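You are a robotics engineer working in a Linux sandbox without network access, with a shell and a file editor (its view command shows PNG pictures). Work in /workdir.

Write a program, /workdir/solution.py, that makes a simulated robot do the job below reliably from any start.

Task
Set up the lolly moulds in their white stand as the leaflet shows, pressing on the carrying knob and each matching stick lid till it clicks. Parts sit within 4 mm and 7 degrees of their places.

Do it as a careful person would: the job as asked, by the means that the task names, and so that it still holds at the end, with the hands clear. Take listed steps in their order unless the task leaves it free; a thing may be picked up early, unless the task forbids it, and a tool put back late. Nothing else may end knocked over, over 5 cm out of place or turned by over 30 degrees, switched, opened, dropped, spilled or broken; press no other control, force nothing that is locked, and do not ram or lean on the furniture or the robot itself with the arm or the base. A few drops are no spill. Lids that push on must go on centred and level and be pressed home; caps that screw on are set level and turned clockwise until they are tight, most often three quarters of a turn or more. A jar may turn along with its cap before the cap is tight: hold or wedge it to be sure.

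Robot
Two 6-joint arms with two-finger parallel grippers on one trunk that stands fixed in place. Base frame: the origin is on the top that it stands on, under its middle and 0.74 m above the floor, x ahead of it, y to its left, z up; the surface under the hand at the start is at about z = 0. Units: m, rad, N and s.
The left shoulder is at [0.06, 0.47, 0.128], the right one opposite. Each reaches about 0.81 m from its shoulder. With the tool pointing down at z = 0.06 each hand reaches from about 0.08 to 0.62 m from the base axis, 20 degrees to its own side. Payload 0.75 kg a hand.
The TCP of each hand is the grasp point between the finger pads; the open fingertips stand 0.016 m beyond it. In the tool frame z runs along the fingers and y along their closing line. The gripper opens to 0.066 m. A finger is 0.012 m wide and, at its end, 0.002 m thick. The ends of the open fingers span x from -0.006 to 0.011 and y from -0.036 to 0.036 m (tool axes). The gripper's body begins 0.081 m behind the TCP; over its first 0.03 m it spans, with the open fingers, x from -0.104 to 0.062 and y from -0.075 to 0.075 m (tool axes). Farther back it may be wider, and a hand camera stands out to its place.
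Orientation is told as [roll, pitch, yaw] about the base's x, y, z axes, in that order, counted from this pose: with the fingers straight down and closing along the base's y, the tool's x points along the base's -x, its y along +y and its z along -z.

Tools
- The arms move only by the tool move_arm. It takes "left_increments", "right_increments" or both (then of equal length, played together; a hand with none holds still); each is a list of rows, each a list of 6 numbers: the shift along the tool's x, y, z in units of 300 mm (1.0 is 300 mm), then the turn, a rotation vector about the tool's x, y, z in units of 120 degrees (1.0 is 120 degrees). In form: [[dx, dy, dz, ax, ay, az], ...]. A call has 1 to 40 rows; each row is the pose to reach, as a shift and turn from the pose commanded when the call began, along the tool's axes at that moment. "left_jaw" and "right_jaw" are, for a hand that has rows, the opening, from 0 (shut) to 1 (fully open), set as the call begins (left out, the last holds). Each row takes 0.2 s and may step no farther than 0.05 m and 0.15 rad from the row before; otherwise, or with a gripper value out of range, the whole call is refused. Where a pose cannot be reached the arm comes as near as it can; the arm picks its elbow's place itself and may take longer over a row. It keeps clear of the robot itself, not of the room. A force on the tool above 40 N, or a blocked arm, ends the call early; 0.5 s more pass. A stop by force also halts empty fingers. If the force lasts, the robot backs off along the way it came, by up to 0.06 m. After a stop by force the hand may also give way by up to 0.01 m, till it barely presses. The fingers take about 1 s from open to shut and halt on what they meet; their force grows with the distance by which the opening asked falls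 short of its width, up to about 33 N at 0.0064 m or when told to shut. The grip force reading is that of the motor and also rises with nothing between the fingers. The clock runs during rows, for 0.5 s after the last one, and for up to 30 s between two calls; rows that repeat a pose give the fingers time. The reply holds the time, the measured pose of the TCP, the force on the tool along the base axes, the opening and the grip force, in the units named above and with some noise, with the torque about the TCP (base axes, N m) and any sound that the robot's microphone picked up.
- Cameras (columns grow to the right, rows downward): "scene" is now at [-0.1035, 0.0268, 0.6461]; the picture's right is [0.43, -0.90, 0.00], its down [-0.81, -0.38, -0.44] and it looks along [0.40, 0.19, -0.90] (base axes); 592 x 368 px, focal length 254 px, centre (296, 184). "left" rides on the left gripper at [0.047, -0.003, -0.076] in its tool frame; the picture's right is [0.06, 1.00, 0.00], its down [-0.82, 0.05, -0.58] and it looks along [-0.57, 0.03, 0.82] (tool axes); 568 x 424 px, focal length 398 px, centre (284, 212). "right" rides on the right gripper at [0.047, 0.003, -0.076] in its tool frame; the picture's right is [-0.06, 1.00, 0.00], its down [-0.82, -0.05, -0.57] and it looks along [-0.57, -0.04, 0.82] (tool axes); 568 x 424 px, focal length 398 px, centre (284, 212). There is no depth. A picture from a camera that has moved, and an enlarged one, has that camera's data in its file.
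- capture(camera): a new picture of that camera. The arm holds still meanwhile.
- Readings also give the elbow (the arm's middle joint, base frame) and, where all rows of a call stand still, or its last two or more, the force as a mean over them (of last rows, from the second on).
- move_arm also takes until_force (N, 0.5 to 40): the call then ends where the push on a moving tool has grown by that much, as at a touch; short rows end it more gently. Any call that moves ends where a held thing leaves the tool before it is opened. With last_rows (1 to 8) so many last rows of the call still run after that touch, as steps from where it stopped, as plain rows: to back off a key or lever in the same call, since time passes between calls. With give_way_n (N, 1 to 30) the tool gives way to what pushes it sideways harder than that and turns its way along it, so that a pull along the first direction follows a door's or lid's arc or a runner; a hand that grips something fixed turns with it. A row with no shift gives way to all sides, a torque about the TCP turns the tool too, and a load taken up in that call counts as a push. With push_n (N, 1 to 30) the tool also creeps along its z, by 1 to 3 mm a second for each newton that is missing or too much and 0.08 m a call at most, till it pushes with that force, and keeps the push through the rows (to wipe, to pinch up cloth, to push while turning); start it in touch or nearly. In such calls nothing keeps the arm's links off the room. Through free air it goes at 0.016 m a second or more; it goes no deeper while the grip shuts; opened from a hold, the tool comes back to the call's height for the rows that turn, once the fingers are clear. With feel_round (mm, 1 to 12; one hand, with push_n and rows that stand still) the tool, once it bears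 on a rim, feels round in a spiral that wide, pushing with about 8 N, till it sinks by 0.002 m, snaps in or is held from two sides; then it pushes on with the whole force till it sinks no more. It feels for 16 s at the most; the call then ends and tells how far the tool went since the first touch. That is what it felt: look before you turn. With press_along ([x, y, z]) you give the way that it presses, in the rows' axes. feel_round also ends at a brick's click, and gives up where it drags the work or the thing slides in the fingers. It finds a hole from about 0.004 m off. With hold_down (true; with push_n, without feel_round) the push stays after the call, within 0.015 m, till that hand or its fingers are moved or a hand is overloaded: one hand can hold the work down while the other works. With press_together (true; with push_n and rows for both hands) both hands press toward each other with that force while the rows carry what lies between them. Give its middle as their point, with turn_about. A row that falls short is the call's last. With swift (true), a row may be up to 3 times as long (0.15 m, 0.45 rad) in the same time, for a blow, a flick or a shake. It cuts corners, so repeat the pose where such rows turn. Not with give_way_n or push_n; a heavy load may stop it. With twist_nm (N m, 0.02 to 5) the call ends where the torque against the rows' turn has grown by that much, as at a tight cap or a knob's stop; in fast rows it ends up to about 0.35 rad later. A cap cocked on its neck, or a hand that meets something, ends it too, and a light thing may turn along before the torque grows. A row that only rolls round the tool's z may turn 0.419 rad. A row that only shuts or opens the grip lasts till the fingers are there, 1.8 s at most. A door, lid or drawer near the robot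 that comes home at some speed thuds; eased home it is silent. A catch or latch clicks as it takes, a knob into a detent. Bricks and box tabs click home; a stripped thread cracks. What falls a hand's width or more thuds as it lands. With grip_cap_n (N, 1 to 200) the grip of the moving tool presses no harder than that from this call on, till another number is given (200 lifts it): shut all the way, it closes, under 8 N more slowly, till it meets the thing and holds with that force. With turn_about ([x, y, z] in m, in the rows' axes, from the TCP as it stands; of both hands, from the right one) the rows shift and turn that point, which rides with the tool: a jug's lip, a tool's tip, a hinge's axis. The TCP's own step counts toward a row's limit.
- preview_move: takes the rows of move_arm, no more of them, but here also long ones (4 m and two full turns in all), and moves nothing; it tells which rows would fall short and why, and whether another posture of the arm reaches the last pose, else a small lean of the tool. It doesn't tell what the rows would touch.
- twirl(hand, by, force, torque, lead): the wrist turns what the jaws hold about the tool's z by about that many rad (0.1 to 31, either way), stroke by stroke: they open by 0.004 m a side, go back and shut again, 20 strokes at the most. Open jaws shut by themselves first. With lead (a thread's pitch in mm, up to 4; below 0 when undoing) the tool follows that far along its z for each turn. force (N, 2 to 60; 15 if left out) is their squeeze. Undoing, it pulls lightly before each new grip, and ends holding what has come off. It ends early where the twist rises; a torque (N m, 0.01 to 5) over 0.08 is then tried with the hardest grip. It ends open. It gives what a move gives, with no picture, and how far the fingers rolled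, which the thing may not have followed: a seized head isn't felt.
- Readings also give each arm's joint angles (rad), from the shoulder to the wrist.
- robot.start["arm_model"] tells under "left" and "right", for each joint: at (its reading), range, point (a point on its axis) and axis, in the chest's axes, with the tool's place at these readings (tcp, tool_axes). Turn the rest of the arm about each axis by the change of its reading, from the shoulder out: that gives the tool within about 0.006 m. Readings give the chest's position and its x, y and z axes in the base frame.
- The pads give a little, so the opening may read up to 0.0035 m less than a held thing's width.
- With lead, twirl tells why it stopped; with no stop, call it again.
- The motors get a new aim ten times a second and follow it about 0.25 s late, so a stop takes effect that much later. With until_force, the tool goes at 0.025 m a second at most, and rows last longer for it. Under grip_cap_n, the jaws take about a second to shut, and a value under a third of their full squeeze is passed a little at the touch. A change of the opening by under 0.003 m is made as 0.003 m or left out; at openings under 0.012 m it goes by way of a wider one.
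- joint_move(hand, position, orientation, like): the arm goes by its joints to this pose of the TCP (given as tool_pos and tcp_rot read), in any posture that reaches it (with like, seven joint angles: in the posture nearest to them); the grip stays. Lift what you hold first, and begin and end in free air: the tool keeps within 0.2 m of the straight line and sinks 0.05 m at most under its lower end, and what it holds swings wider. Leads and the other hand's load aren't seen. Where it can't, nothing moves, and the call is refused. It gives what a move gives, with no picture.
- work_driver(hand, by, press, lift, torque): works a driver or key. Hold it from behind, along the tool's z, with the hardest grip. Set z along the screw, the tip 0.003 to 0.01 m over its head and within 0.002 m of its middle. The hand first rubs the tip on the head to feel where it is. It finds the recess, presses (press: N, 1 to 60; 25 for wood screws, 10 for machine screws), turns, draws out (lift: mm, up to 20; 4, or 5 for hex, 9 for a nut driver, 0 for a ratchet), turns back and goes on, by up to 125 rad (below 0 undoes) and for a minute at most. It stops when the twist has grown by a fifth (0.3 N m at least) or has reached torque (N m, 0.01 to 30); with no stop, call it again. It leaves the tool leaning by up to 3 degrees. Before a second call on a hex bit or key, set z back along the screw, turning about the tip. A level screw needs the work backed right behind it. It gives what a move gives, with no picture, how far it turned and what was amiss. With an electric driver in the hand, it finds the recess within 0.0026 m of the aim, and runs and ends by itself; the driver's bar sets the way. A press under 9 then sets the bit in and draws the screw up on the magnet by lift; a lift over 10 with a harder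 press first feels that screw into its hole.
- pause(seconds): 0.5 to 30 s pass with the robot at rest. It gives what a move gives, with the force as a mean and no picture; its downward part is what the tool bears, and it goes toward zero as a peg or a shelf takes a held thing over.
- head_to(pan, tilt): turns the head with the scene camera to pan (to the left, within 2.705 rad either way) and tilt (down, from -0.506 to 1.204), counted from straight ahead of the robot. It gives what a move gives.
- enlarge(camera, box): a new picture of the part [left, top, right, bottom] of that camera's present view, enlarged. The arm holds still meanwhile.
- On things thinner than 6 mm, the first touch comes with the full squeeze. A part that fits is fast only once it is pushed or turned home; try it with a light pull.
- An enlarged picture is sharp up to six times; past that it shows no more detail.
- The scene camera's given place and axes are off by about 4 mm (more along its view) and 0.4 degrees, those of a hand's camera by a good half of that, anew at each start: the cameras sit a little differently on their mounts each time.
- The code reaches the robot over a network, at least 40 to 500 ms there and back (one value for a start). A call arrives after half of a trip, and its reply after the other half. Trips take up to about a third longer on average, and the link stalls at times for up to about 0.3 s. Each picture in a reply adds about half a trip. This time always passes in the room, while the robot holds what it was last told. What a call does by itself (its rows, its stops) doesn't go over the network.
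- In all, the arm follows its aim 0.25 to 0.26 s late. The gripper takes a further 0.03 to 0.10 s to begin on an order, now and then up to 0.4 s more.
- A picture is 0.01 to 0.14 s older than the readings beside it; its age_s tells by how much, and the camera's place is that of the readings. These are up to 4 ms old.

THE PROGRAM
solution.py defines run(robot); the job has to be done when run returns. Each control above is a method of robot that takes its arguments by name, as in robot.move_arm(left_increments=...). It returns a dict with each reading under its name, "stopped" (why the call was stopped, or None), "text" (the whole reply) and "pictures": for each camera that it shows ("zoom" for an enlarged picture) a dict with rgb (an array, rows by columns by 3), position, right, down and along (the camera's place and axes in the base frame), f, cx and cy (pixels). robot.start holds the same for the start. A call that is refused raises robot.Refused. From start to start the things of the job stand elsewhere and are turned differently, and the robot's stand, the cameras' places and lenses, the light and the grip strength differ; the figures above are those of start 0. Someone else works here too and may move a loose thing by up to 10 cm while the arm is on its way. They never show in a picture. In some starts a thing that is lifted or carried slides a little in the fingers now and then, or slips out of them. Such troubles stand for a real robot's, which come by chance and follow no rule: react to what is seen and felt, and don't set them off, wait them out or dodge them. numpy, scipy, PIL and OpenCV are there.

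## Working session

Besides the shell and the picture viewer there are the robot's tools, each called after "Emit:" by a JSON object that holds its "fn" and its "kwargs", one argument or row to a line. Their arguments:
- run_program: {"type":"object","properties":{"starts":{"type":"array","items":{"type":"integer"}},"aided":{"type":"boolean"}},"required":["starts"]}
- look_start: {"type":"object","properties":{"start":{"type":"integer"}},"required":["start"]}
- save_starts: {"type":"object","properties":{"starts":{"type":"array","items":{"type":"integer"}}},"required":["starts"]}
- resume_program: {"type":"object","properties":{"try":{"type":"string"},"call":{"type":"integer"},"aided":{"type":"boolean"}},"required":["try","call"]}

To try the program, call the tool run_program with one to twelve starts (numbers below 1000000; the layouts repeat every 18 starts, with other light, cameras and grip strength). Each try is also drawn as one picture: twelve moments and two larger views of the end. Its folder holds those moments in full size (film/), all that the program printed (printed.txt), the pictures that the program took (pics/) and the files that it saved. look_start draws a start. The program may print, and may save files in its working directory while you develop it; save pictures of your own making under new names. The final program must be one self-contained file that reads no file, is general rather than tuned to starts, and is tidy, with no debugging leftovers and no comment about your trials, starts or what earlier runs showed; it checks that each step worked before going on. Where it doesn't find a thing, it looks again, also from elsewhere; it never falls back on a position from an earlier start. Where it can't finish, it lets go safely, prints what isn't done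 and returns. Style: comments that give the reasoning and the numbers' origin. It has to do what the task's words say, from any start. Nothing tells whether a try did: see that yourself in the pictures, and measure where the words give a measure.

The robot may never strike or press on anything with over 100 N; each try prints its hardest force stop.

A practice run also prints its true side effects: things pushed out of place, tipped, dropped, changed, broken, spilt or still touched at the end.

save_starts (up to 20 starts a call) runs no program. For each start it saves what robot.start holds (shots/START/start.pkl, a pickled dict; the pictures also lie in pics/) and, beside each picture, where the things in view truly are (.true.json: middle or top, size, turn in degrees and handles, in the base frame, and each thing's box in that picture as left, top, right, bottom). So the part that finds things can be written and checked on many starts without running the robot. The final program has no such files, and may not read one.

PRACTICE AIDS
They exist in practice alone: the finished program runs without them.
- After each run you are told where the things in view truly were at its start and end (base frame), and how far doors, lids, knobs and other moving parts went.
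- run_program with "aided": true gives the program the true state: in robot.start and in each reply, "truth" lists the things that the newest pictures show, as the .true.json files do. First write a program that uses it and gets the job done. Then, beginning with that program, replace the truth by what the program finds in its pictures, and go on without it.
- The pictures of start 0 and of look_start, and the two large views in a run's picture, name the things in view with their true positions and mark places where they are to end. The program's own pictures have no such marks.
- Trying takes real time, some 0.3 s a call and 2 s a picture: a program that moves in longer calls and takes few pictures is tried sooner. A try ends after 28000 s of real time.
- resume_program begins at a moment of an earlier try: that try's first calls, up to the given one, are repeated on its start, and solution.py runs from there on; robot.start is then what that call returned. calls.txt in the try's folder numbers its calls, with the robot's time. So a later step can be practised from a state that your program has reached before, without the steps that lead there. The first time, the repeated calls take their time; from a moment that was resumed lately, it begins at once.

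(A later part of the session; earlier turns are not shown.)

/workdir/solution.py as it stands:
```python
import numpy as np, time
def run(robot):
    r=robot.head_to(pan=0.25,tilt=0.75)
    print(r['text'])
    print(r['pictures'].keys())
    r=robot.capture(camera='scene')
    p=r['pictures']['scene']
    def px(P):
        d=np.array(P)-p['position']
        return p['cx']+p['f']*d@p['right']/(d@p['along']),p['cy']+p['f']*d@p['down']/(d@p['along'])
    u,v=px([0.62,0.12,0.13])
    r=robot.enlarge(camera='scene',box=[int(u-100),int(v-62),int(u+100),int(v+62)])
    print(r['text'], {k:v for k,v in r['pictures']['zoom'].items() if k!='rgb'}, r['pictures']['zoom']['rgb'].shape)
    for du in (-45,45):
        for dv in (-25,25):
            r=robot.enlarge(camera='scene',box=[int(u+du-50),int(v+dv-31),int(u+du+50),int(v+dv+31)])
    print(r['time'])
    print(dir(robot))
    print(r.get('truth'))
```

Emit:
{"fn": "run_program", "kwargs": {
  "starts": [15],
  "aided": true
}}

```text
start 15: the program crashed; ended at 5 s after 7 calls; force stops 0; side effects: none; picture: runs/003_start15/film.png
truly, at the start (base frame, m): lolly stand middle [0.414, 0.222, 0.032], turned -174.0 degrees; pink lolly mould middle [0.29, 0.448, 0.043], turned 75.0 degrees; yellow lolly mould middle [0.259, 0.158, 0.043], turned 119.0 degrees; teal lolly mould middle [0.446, 0.489, 0.043], turned -174.0 degrees; teal lolly mould middle [0.397, 0.389, 0.043], turned -6.0 degrees; yellow lolly mould middle [0.173, 0.255, 0.043], turned -9.0 degrees; pink lolly mould middle [0.328, 0.358, 0.043], turned -25.0 degrees; pink stick lid middle [0.208, 0.034, 0.017], turned -2.0 degrees; yellow stick lid middle [0.196, 0.186, 0.017], turned -18.0 degrees; teal stick lid middle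 [0.265, 0.231, 0.017], turned -91.0 degrees; teal stick lid middle [0.248, -0.13, 0.017], turned -139.0 degrees; yellow stick lid middle [0.496, 0.052, 0.017], turned -46.0 degrees; pink stick lid middle [0.446, -0.143, 0.017], turned 153.0 degrees; carrying knob middle [0.356, -0.132, 0.014], turned -93.0 degrees; guide post middle [0.413, -0.352, 0.099], turned -90.0 degrees; press base middle [0.353, -0.55, 0.02], turned -90.0 degrees
truly, at the end (base frame, m): lolly stand middle [0.414, 0.222, 0.032], turned -174.0 degrees; pink lolly mould middle [0.29, 0.448, 0.043], turned 75.0 degrees; yellow lolly mould middle [0.259, 0.158, 0.043], turned 119.0 degrees; teal lolly mould middle [0.446, 0.489, 0.043], turned -174.0 degrees; teal lolly mould middle [0.397, 0.389, 0.043], turned -6.0 degrees; yellow lolly mould middle [0.173, 0.255, 0.043], turned -9.0 degrees; pink lolly mould middle [0.328, 0.358, 0.043], turned -25.0 degrees; pink stick lid middle [0.208, 0.034, 0.017], turned -2.0 degrees; yellow stick lid middle [0.196, 0.186, 0.017], turned -18.0 degrees; teal stick lid middle [0.265, 0.231, 0.017], turned -91.0 degrees; teal stick lid middle [0.248, -0.13, 0.017], turned -139.0 degrees; yellow stick lid middle [0.496, 0.052, 0.017], turned -46.0 degrees; pink stick lid middle [0.446, -0.143, 0.017], turned 153.0 degrees; carrying knob middle [0.356, -0.132, 0.014], turned -93.0 degrees; guide post middle [0.413, -0.352, 0.099], turned -90.0 degrees; press base middle [0.353, -0.55, 0.02], turned -90.0 degrees
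time: 1.4
left_tool_pos: [0.3092, 0.395, 0.2992]
left_tcp_rot: [0.004, 0.016, 0.0]
left_force: [-0.8, -0.2, -0.9]
left_torque: [0.01, -0.08, 0.02]
left_finger_gap: 0.0659
left_grip_force: 0.0
left_joint angles: [0.291, -0.291, 0.0, 1.639, 0.002, 1.812, 0.291]
left_elbow: [0.032, 0.478, 0.4331]
right_tool_pos: [0.3941, -0.4699, 0.2018]
right_tcp_rot: [-0.002, 0.021, 0.005]
right_force: [1.7, -0.6, 0.5]
right_torque: [0.06, 0.01, 0.05]
right_finger_gap: 0.0659
right_grip_force: 0.1
right_joint angles: [0.0, -0.065, 0.0, 1.735, -0.002, 1.492, -0.005]
right_elbow: [0.1001, -0.47, 0.4311]
chest position: [-0.0, 0.0, 0.1279]
chest axes: [[1.0, 0.0, 0.0], [0.0, 1.0, 0.0], [0.0, 0.0, 1.0]]
head pan, tilt: [0.25, 0.75]
dict_keys([])
2.96 times; it has an f, cx and cy of its own {'position': array([-0.0788,  0.0207,  0.6731]), 'right': array([ 0.2475, -0.9689,  0.    ]), 'down': array([-0.6609, -0.1689, -0.7312]), 'along': array([ 0.7085,  0.181 , -0.6822]), 'f': 905.5, 'cx': 219.0, 'cy': 269.8, 'age_s': 0.108} (368, 592, 3)
Traceback (most recent call last):
  File "solution.py", line 17, in run
    print(r['time'])
          ~^^^^^^^^
KeyError: 'time'
```

```bash
cd /workdir && ls runs/003_start15 runs/003_start15/pics; cat runs/003_start15/calls.txt; python3 -c "
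from PIL import Image
import glob
f=sorted(glob.glob('runs/003_start15/pics/*zoom.png'))
W=Image.new('RGB',(592*2,368*2))
for i,n in enumerate(f[1:]): W.paste(Image.open(n),((i//2)*592,(i%2)*368))
W.save('tmp/a.png')
"
```

```text
runs/003_start15:
calls.txt
film
film.png
pics
printed.txt
solution.py

runs/003_start15/pics:
000_left.json
000_left.png
000_right.json
000_right.png
000_scene.json
000_scene.png
002_scene.json
002_scene.png
003_zoom.json
003_zoom.png
004_zoom.json
004_zoom.png
005_zoom.json
005_zoom.png
006_zoom.json
006_zoom.png
007_zoom.json
007_zoom.png
1 1.4 s head_to
2 1.7 s capture
3 2.2 s enlarge
4 2.8 s enlarge
5 3.2 s enlarge
6 3.7 s enlarge
7 4.2 s enlarge
```

View /workdir/tmp/a.png

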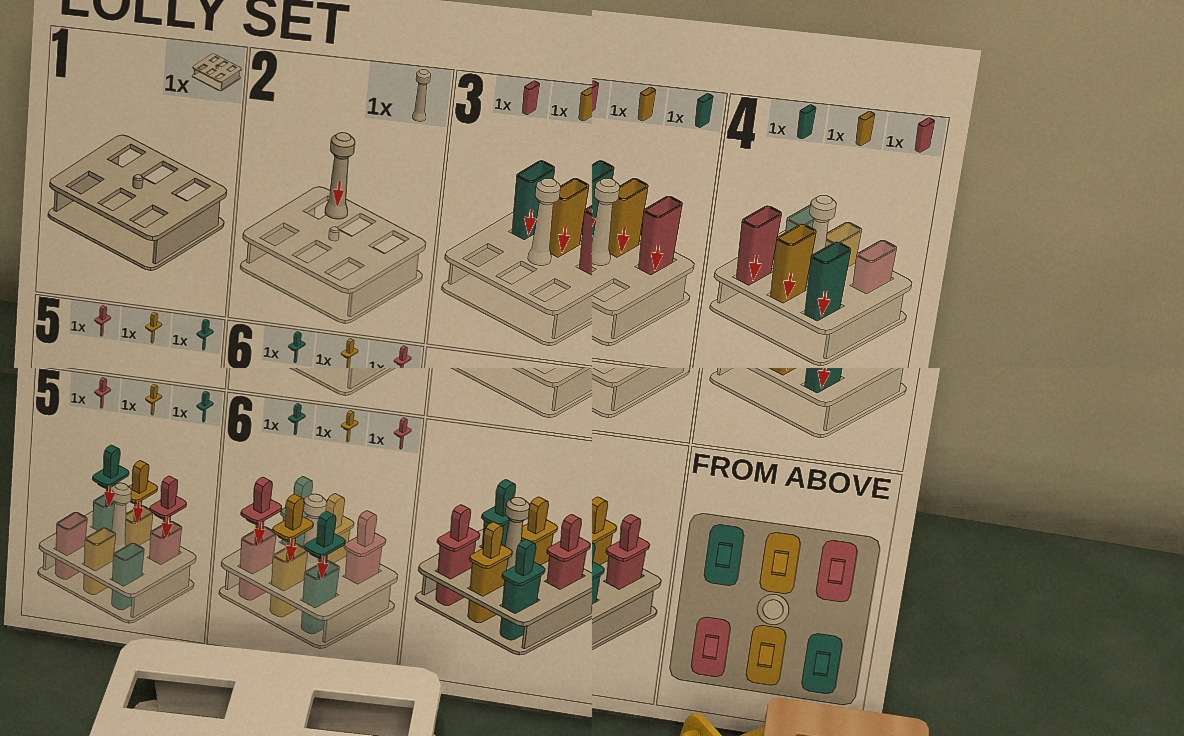

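```bash
cd /workdir && mkdir -p dev && cat > dev/base0.py <<'E'
import numpy as np, time, pickle
from scipy.spatial.transform import Rotation as Rot
R0=np.diag([-1.,1,-1])
def rot_of(rpy): return Rot.from_euler('xyz',rpy).as_matrix()@R0
def rpy_of(R): return Rot.from_matrix(R@R0).as_euler('xyz')
def px(p,P):
    d=np.array(P)-p['position']
    return p['cx']+p['f']*d@p['right']/(d@p['along']),p['cy']+p['f']*d@p['down']/(d@p['along'])
def zoom(robot,p,P,w=98,cam='scene'):
    u,v=px(p,P); H,W=p['rgb'].shape[:2]; h=w*H/W
    l=int(np.clip(u-w/2,0,W-w)); t=int(np.clip(v-h/2,0,H-h-1))
    return robot.enlarge(camera=cam,box=[l,t,int(l+w),int(round(t+h))])['pictures']['zoom']
class A:
    def __init__(s,robot,side):
        s.robot=robot; s.side=side; s.upd(robot.start); s.cp,s.cR=s.p.copy(),s.R.copy()
    def upd(s,r):
        s.r=r; s.p=np.array(r[s.side+'_tool_pos']); s.R=rot_of(r[s.side+'_tcp_rot'])
    def go(s,p,R,step=0.04,hold=0,**kw):
        p=np.array(p,float)
        d=s.cR.T@(p-s.cp); w=Rot.from_matrix(s.cR.T@R).as_rotvec()
        n=int(max(1,np.ceil(np.linalg.norm(d)/step),np.ceil(np.linalg.norm(w)/0.14)))
        rows=[list(np.r_[d*min(k/n,1)/0.3,w*min(k/n,1)/np.radians(120)]) for k in range(1,n+1+hold)]
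        if 'jaw' in kw: kw[s.side+'_jaw']=kw.pop('jaw')
        t=time.time()
        r=s.robot.move_arm(**{s.side+'_increments':rows},**kw); s.upd(r); s.cp,s.cR=p,R
        print(s.side,'t',r['time'],'real %.1f'%(time.time()-t),'err mm',np.round((s.p-p)*1000,1),'deg',np.round(np.degrees(Rot.from_matrix(s.R@R.T).as_rotvec()),1),'F',r[s.side+'_force'],r['stopped'],list(r['pictures']))
        return r
E
cat dev/base0.py > solution.py; cat >> solution.py <<'E'
def run(robot):
    T=robot.start['truth']
    print(type(T), str(T)[:600])
    things=T if isinstance(T,list) else T['things']
    L=A(robot,'left'); Rr=A(robot,'right')
    t=time.time()
    p=robot.capture(camera='scene')['pictures']['scene']
    print('capture',time.time()-t)
    for th in things:
        if 'lolly' in th['name'] or 'lid' in th['name'] or 'knob' in th['name']:
            if 'mould' in th['name'] and 'pink' not in th['name']: continue
            t=time.time()
            zoom(robot,p,th['centre']); print(th['name'],time.time()-t)
    st=[t for t in things if t['name']=='lolly stand'][0]
    c=np.array(st['centre'])
    L.go([c[0]+0.0,c[1],0.30],rot_of([0,0,0]))
    L.go([c[0]+0.0,c[1],0.20],rot_of([0,0,0]))
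    robot.capture(camera='left')
    L.go([c[0]-0.02,c[1],0.16],rot_of([0,0,0]))
    robot.capture(camera='left')
    L.go([c[0]+0.0,c[1],0.16],rot_of([0,0.4,0]))
    robot.capture(camera='left')
    L.go([c[0]+0.0,c[1],0.2],rot_of([0,0,0]))
    r=robot.capture(camera='left')
    print(r.keys(), r['text'])
    L.go([0.3,0.3,0.3],rot_of([0,0,0]))
E
```

```text
(no output)
```

Emit:
{"fn": "run_program", "kwargs": {
  "starts": [7],
  "aided": true
}}

```text
start 7: the program ran to its end; ended at 19 s after 21 calls; force stops 0; side effects: none; picture: runs/004_start7/film.png
truly, at the start (base frame, m): lolly stand middle [0.353, 0.22, 0.032], turned -90.0 degrees; pink lolly mould middle [0.208, 0.301, 0.043], turned -91.0 degrees; yellow lolly mould middle [0.192, 0.239, 0.043], turned -123.0 degrees; teal lolly mould middle [0.352, 0.535, 0.043], turned -75.0 degrees; teal lolly mould middle [0.349, 0.364, 0.043], turned -174.0 degrees; yellow lolly mould middle [0.421, 0.44, 0.043], turned -59.0 degrees; pink lolly mould middle [0.204, 0.417, 0.043], turned -107.0 degrees; pink stick lid middle [0.419, -0.117, 0.017], turned 41.0 degrees; yellow stick lid middle [0.485, 0.202, 0.017], turned -70.0 degrees; teal stick lid middle [0.166, -0.059, 0.017], turned 9.0 degrees; teal stick lid middle [0.273, 0.1, 0.017], turned 109.0 degrees; yellow stick lid middle [0.419, -0.044, 0.017], turned -157.0 degrees; pink stick lid middle [0.189, 0.148, 0.017], turned -127.0 degrees; carrying knob middle [0.236, -0.074, 0.013], turned -70.0 degrees; press base middle [0.353, -0.5, 0.02], turned -90.0 degrees; guide post middle [0.413, -0.302, 0.099], turned -90.0 degrees
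truly, at the end (base frame, m): lolly stand middle [0.353, 0.22, 0.032], turned -90.0 degrees; pink lolly mould middle [0.208, 0.301, 0.043], turned -91.0 degrees; yellow lolly mould middle [0.192, 0.239, 0.043], turned -123.0 degrees; teal lolly mould middle [0.352, 0.535, 0.043], turned -75.0 degrees; teal lolly mould middle [0.349, 0.364, 0.043], turned -174.0 degrees; yellow lolly mould middle [0.421, 0.44, 0.043], turned -59.0 degrees; pink lolly mould middle [0.204, 0.417, 0.043], turned -107.0 degrees; pink stick lid middle [0.419, -0.117, 0.017], turned 41.0 degrees; yellow stick lid middle [0.485, 0.202, 0.017], turned -70.0 degrees; teal stick lid middle [0.166, -0.059, 0.017], turned 9.0 degrees; teal stick lid middle [0.273, 0.1, 0.017], turned 109.0 degrees; yellow stick lid middle [0.419, -0.044, 0.017], turned -157.0 degrees; pink stick lid middle [0.189, 0.148, 0.017], turned -127.0 degrees; carrying knob middle [0.236, -0.074, 0.013], turned -70.0 degrees; press base middle [0.353, -0.5, 0.02], turned -90.0 degrees; guide post middle [0.413, -0.302, 0.099], turned -90.0 degrees
<class 'list'> [{'name': 'lolly stand', 'centre': [0.353, 0.22, 0.032], 'size': [0.168, 0.156, 0.063], 'yaw': -90.0, 'tilt': 0, 'foot_top_z': [0.0, 0.063]}, {'name': 'pink lolly mould', 'centre': [0.208, 0.301, 0.043], 'size': [0.024, 0.048, 0.085], 'yaw': -91.0, 'tilt': 0, 'foot_top_z': [0.0, 0.085]}, {'name': 'yellow lolly mould', 'centre': [0.192, 0.239, 0.043], 'size': [0.024, 0.048, 0.085], 'yaw': -123.0, 'tilt': 0, 'foot_top_z': [0.0, 0.085]}, {'name': 'teal lolly mould', 'centre': [0.352, 0.535, 0.043], 'size': [0.024, 0.048, 0.085], 'yaw': -75.0, 'tilt': 0, 'foot_top_z': [0.0, 0.085]}, {'name': 'teal
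capture 0.5636756420135498
lolly stand 0.6188573837280273
pink lolly mould 0.5084607601165771
pink lolly mould 0.5047421455383301
pink stick lid 0.5220270156860352
yellow stick lid 0.541409969329834
teal stick lid 0.5050692558288574
teal stick lid 0.48674702644348145
yellow stick lid 0.5596005916595459
pink stick lid 0.5485913753509521
carrying knob 0.5412068367004395
left t 8.6 real 1.0 err mm [-0.9  1.8 -2.4] deg [ 0.5  0.1 -0.2] F [-5.0, 5.5, -5.1] None []
left t 10.1 real 0.7 err mm [ 2.1 -0.7 -4.5] deg [ 0.9  0.4 -0.2] F [6.0, -3.9, 1.6] None []
left t 12.1 real 0.6 err mm [ 3.3  0.9 -4.4] deg [ 0.9  0.4 -0. ] F [5.7, -4.6, 0.8] None []
left t 14.2 real 0.7 err mm [-0.1  2.3 -1. ] deg [ 0.7 -0.5  0.1] F [-6.0, 3.6, -1.5] None []
left t 16.4 real 0.7 err mm [ 3.   1.  -5.4] deg [ 0.8  0.4 -0. ] F [7.4, -5.0, 0.8] None []
dict_keys(['stopped', 'text', 'taken', 'truth', 'pictures']) taken
left t 18.7 real 0.7 err mm [ 0.2 -1.8 -6.1] deg [ 1.   0.4 -0. ] F [-1.1, -1.0, -3.5] None []
```

```bash
cd /workdir && cat > dev/sheet.py <<'E'
import sys
from PIL import Image, ImageDraw
def sheet(files,cols,out='tmp/a.png',scale=1.0,crop=None):
    ims=[Image.open(f).convert('RGB') for f in files]
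    if crop: ims=[i.crop(crop) for i in ims]
    ims=[i.resize((int(i.width*scale),int(i.height*scale)),Image.LANCZOS) for i in ims]
    w=max(i.width for i in ims);h=max(i.height for i in ims)
    W=Image.new('RGB',(w*cols,h*((len(ims)+cols-1)//cols)))
    for k,(i,f) in enumerate(zip(ims,files)):
        ImageDraw.Draw(i).text((3,3),f.split('/')[-1][:-4],fill='yellow')
        W.paste(i,((k%cols)*w,(k//cols)*h))
    W.save(out)
if __name__=='__main__':
    sheet(sys.argv[3:],int(sys.argv[1]),scale=float(sys.argv[2]))
E
python3 dev/sheet.py 3 1 $(ls runs/004_start7/pics/*zoom.png | sed 3d); cp tmp/a.png tmp/b.png; python3 dev/sheet.py 2 1 $(ls runs/004_start7/pics/*left.png | tail -4)
```

```text
(no output)
```

View /workdir/tmp/b.png

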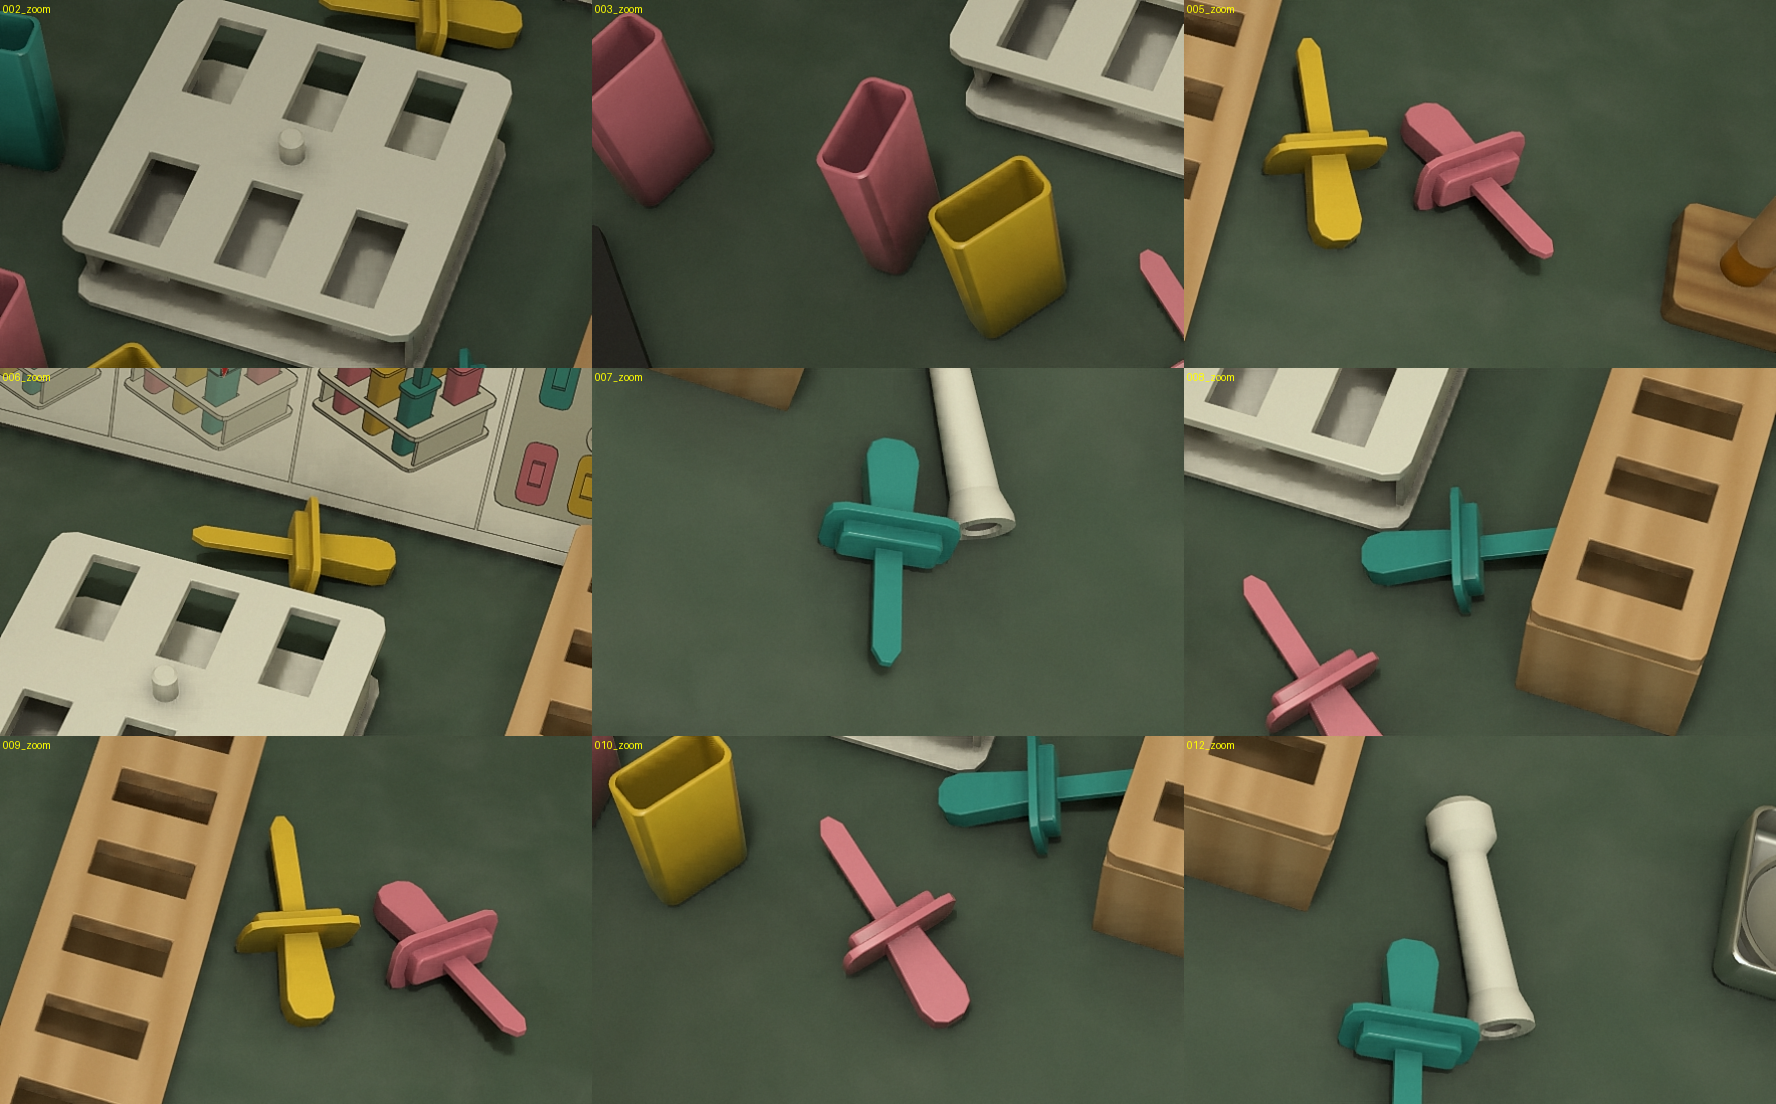

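View /workdir/tmp/a.png

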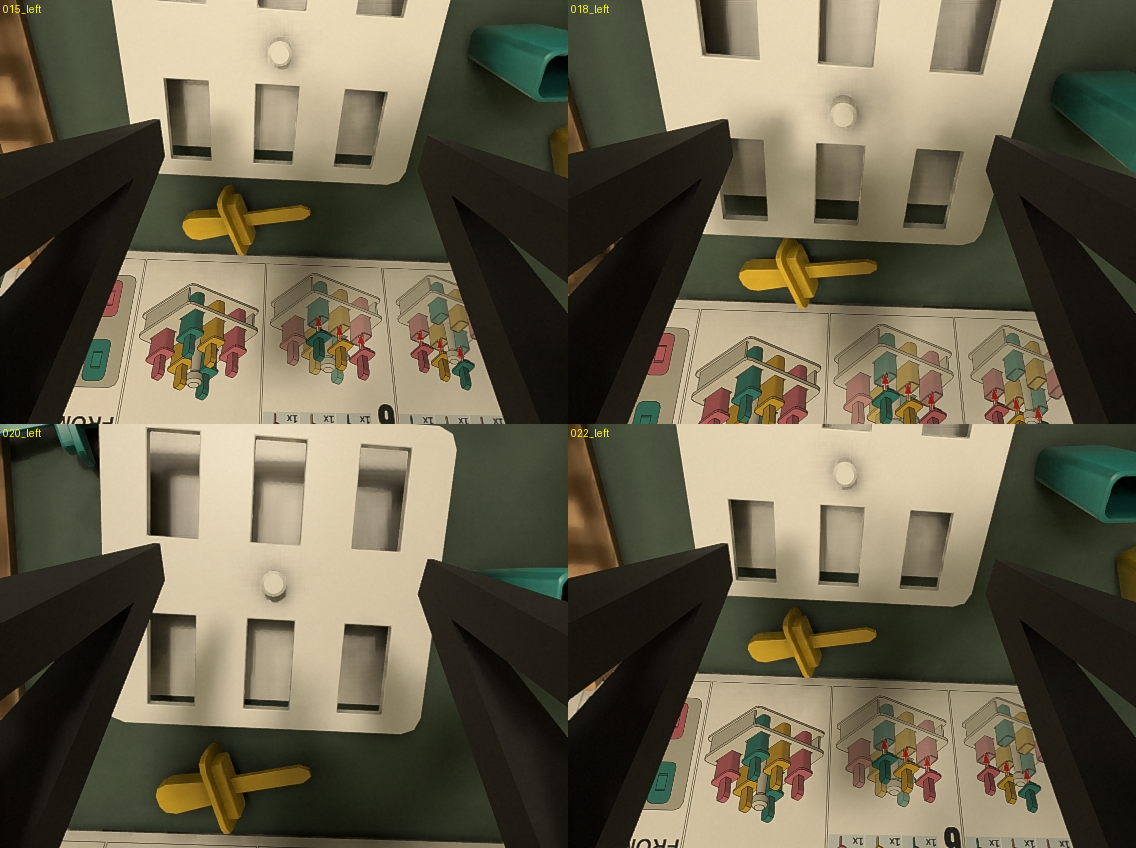

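```bash
cd /workdir && cat > dev/util.py <<'E'
import numpy as np, json, cv2, glob
def load(png):
    j=json.load(open(png[:-4]+'.json'))
    p={k:(np.array(v) if isinstance(v,list) else v) for k,v in j.items()}
    p['rgb']=cv2.imread(png)[:,:,::-1].copy()
    return p
def project(p,P):
    d=np.asarray(P)-p['position']
    z=d@p['along']
    return np.stack([p['cx']+p['f']*(d@p['right'])/z,p['cy']+p['f']*(d@p['down'])/z],-1)
def rectify(p,c,yaw,z,half,res=0.00025):
    g=np.arange(-half,half,res); X,Y=np.meshgrid(g,-g)
    ca,sa=np.cos(yaw),np.sin(yaw)
    P=np.stack([c[0]+ca*X-sa*Y,c[1]+sa*X+ca*Y,np.full_like(X,z)],-1)
    uv=(project(p,P)-0.5).astype(np.float32)
    return cv2.remap(p['rgb'],uv[...,0],uv[...,1],cv2.INTER_CUBIC)
E
python3 -c "
import sys; sys.path.insert(0,'dev')
from util import *
p=load('runs/004_start7/pics/002_zoom.png'); print({k:v for k,v in p.items() if k!='rgb'})
im=rectify(p,[0.353,0.22],np.radians(-90),0.05,0.1)
for k in range(0,800,40):
    cv2.line(im,(k,0),(k,799),(255,0,0) if k!=400 else (0,0,255),1); cv2.line(im,(0,k),(799,k),(255,0,0) if k!=400 else (0,0,255),1)
cv2.imwrite('tmp/a.png',im[:,:,::-1])
"
cat dev/base0.py > solution.py; cat >> solution.py <<'E'
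def run(robot):
    things=robot.start['truth']
    L=A(robot,'left'); Rr=A(robot,'right')
    def find(n,near):
        return min([t for t in things if n in t['name']],key=lambda t:np.hypot(*(np.array(t['centre'][:2])-near)))
    def look(arm,c,dist,az,el):
        # camera looks at c from azimuth az (direction of view), elevation el
        along=np.array([np.cos(el)*np.cos(az),np.cos(el)*np.sin(az),-np.sin(el)])
        R=rot_of([0,el-np.radians(55.2),az])
        cam=np.array(c)-dist*along
        R=R@Rot.from_euler('y',0.2).as_matrix().T if False else R
        p=cam-R@np.array([0.047,0,-0.076])
        arm.go(p,R); return robot.capture(camera=arm.side)['pictures'][arm.side]
    # gripper shape, seen by the scene camera
    p=robot.capture(camera='scene')['pictures']['scene']
    for rpy,pos in (([0,0,np.pi/2],[0.25,0.15,0.2]),([0,0,0],[0.25,0.15,0.2]),([0,0,-np.pi/2],[0.25,0.15,0.2])):
        L.go(pos,rot_of(rpy))
        zoom(robot,p,np.array(pos)+[0,0,0.07],w=200)
    L.go([0.3,0.4,0.3],rot_of([0,0,0]))
    Rr.go([0.35,-0.4,0.3],rot_of([0,0,0]))
    Rr.go([0.25,-0.15,0.3],rot_of([0,0,0]))
    for nm,near in (('lid',[0.248,-0.13]),('knob',[0.356,-0.132])):
        c=np.array(find(nm,near)['centre'])
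        for az,el in ((0,90),(60,90),(0,70),(60,65),(120,65),(-60,70)):
            az,el=np.radians([az,el])
            R=rot_of([0,el-np.radians(75),az])
            pos=c+[0,0,0.11]-0.11*R[:,2]*[1,1,0]
            Rr.go(pos,R); pp=robot.capture(camera='right')['pictures']['right']
            zoom(robot,pp,c,w=280,cam='right')
    Rr.go([0.25,-0.15,0.3],rot_of([0,0,0]))
    for j in (0.0,0.3,0.6):
        Rr.go([0.25,-0.15,0.3],rot_of([0,0,0]),jaw=j,hold=5)
        print(Rr.r['right_finger_gap'])
        robot.capture(camera='right')
E
```

```text
{'position': array([-0.1002,  0.0205,  0.6465]), 'right': array([ 0.3249, -0.9458,  0.    ]), 'down': array([-0.8458, -0.2906, -0.4474]), 'along': array([ 0.4231,  0.1453, -0.8944]), 'f': 1660.2, 'cx': 386.5, 'cy': 543.0, 'age_s': 0.03}
```

View /workdir/tmp/a.png

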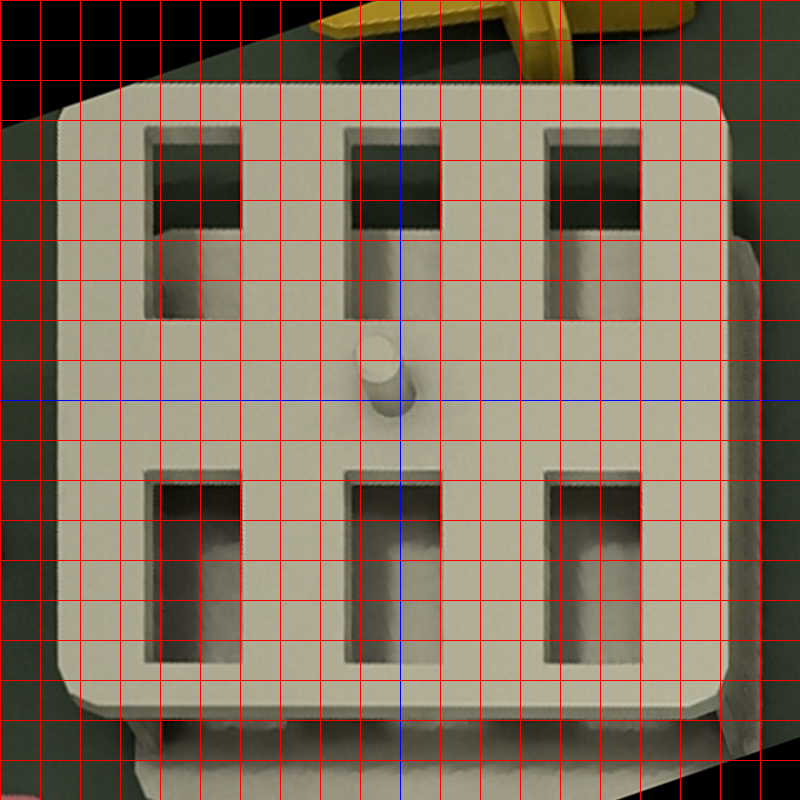

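Emit:
{"fn": "run_program", "kwargs": {
  "starts": [15],
  "aided": true
}}

```text
start 15: the program ran to its end; ended at 78 s after 53 calls; force stops 0; side effects: none; picture: runs/005_start15/film.png
truly, at the start (base frame, m): lolly stand middle [0.414, 0.222, 0.032], turned -174.0 degrees; pink lolly mould middle [0.29, 0.448, 0.043], turned 75.0 degrees; yellow lolly mould middle [0.259, 0.158, 0.043], turned 119.0 degrees; teal lolly mould middle [0.446, 0.489, 0.043], turned -174.0 degrees; teal lolly mould middle [0.397, 0.389, 0.043], turned -6.0 degrees; yellow lolly mould middle [0.173, 0.255, 0.043], turned -9.0 degrees; pink lolly mould middle [0.328, 0.358, 0.043], turned -25.0 degrees; pink stick lid middle [0.208, 0.034, 0.017], turned -2.0 degrees; yellow stick lid middle [0.196, 0.186, 0.017], turned -18.0 degrees; teal stick lid middle [0.265, 0.231, 0.017], turned -91.0 degrees; teal stick lid middle [0.248, -0.13, 0.017], turned -139.0 degrees; yellow stick lid middle [0.496, 0.052, 0.017], turned -46.0 degrees; pink stick lid middle [0.446, -0.143, 0.017], turned 153.0 degrees; carrying knob middle [0.356, -0.132, 0.014], turned -93.0 degrees; guide post middle [0.413, -0.352, 0.099], turned -90.0 degrees; press base middle [0.353, -0.55, 0.02], turned -90.0 degrees
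truly, at the end (base frame, m): lolly stand middle [0.414, 0.222, 0.032], turned -174.0 degrees; pink lolly mould middle [0.29, 0.448, 0.043], turned 75.0 degrees; yellow lolly mould middle [0.259, 0.158, 0.043], turned 119.0 degrees; teal lolly mould middle [0.446, 0.489, 0.043], turned -174.0 degrees; teal lolly mould middle [0.397, 0.389, 0.043], turned -6.0 degrees; yellow lolly mould middle [0.173, 0.255, 0.043], turned -9.0 degrees; pink lolly mould middle [0.328, 0.358, 0.043], turned -25.0 degrees; pink stick lid middle [0.208, 0.034, 0.017], turned -2.0 degrees; yellow stick lid middle [0.196, 0.186, 0.017], turned -18.0 degrees; teal stick lid middle [0.265, 0.231, 0.017], turned -91.0 degrees; teal stick lid middle [0.248, -0.13, 0.017], turned -139.0 degrees; yellow stick lid middle [0.496, 0.052, 0.017], turned -46.0 degrees; pink stick lid middle [0.446, -0.143, 0.017], turned 153.0 degrees; carrying knob middle [0.356, -0.132, 0.014], turned -93.0 degrees; guide post middle [0.413, -0.288, 0.099], turned -90.0 degrees; drying holder middle [0.365, -0.013, 0.035], turned -88.0 degrees
left t 3.6 real 1.5 err mm [ 0.5  3.9 -2.2] deg [ 0.8 -0.1  0. ] F [-3.0, 5.6, -2.6] None []
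left t 7.4 real 1.5 err mm [ 1.9  1.7 -2.5] deg [ 0.7 -0.4  0.5] F [-2.4, 4.3, -1.8] None []
left t 11.1 real 1.4 err mm [ 0.5  1.6 -2. ] deg [ 0.9 -0.1  0.7] F [-1.8, 4.5, -2.4] None []
left t 15.0 real 1.5 err mm [ 1.5 -1.2 -5.4] deg [ 0.2  0.8 -0.2] F [0.6, 0.8, -4.3] None []
right t 16.6 real 0.9 err mm [-0.3 -1.1 -6.9] deg [-0.3  0.9  0.3] F [-0.4, -0.8, -3.8] None []
right t 18.9 real 1.1 err mm [-0.7 -3.6 -6.2] deg [-0.8 -0.2  0.4] F [-3.6, -6.2, -5.4] None []
right t 20.9 real 0.9 err mm [ 0.6 -0.9  0. ] deg [-0.2 -1.2  0. ] F [1.0, 0.4, 1.9] None []
right t 24.3 real 1.1 err mm [ 0.9 -4.2 -3.9] deg [-0.9 -0.7 -0.7] F [-4.2, -7.6, -1.9] None []
right t 28.0 real 1.1 err mm [ 3.7 -2.3 -6.8] deg [-1.3 -0.2  0.3] F [4.2, 8.0, 0.2] None []
right t 31.4 real 1.1 err mm [ 1.9 -1.  -5.8] deg [-1.4 -0.4  0. ] F [3.6, 6.3, -0.2] None []
right t 34.9 real 1.0 err mm [-1.4 -4.3 -4.4] deg [-1.4 -0.5  0.1] F [-4.6, -5.4, -1.2] None []
right t 41.2 real 2.1 err mm [ 1.5 -5.4 -4.7] deg [-0.9 -0.5  0.5] F [-3.4, -6.9, -1.9] None []
right t 44.7 real 1.0 err mm [-0.6 -3.8 -2.8] deg [-1.1 -0.4 -0.2] F [-8.0, -5.9, -2.4] None []
right t 48.2 real 1.0 err mm [ 2.  -2.9 -2.5] deg [-0.8 -0.3 -0.8] F [-5.4, -4.8, -0.3] None []
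right t 51.7 real 1.2 err mm [ 4.3 -0.9 -8.3] deg [-1.3  0.1  0.1] F [6.4, 7.0, 1.3] None []
right t 55.1 real 1.1 err mm [ 1.   0.7 -6.6] deg [-1.2  0.2  0. ] F [5.7, 6.5, 0.9] None []
right t 58.5 real 1.0 err mm [-2.2 -2.3 -2.6] deg [-1.1 -0.4  0.1] F [-7.1, -5.6, -2.6] None []
right t 65.1 real 2.2 err mm [ 0.6 -3.6 -2.9] deg [-1.  -0.   0.4] F [-5.3, -7.9, -1.2] None []
right t 68.5 real 1.0 err mm [  1.3   2.1 -11.7] deg [-2.1 -0.2 -0.6] F [0.8, -1.3, -2.8] None []
right t 71.3 real 1.0 err mm [ 0.6  1.9 -9.2] deg [-2.  -0.1 -0.5] F [0.3, -2.0, -3.4] None []
0.0
right t 74.1 real 1.1 err mm [ 0.2  2.2 -8.7] deg [-1.8 -0.1 -0.4] F [1.1, 2.7, 0.3] None []
0.02
right t 77.0 real 1.1 err mm [ 0.   2.5 -8.2] deg [-1.7 -0.1 -0.3] F [1.1, 1.8, 0.3] None []
0.04
```

```bash
cd /workdir && ls runs/005_start15/pics/*.png | xargs -n1 basename | tr '\n' ' '; python3 dev/sheet.py 3 1 $(ls runs/005_start15/pics/*zoom.png | head -3) $(ls runs/005_start15/pics/*right.png | tail -3); cp tmp/a.png tmp/b.png;  python3 dev/sheet.py 4 0.75 $(ls runs/005_start15/pics/*zoom.png | tail -12)
```

```text
000_left.png 000_right.png 000_scene.png 001_scene.png 003_zoom.png 006_zoom.png 008_zoom.png 015_right.png 016_zoom.png 018_right.png 019_zoom.png 022_right.png 023_zoom.png 025_right.png 026_zoom.png 029_right.png 030_zoom.png 033_right.png 034_zoom.png 036_right.png 037_zoom.png 040_right.png 041_zoom.png 043_right.png 044_zoom.png 047_right.png 048_zoom.png 050_right.png 051_zoom.png 054_right.png 055_zoom.png 059_right.png 061_right.png 064_right.png 
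```

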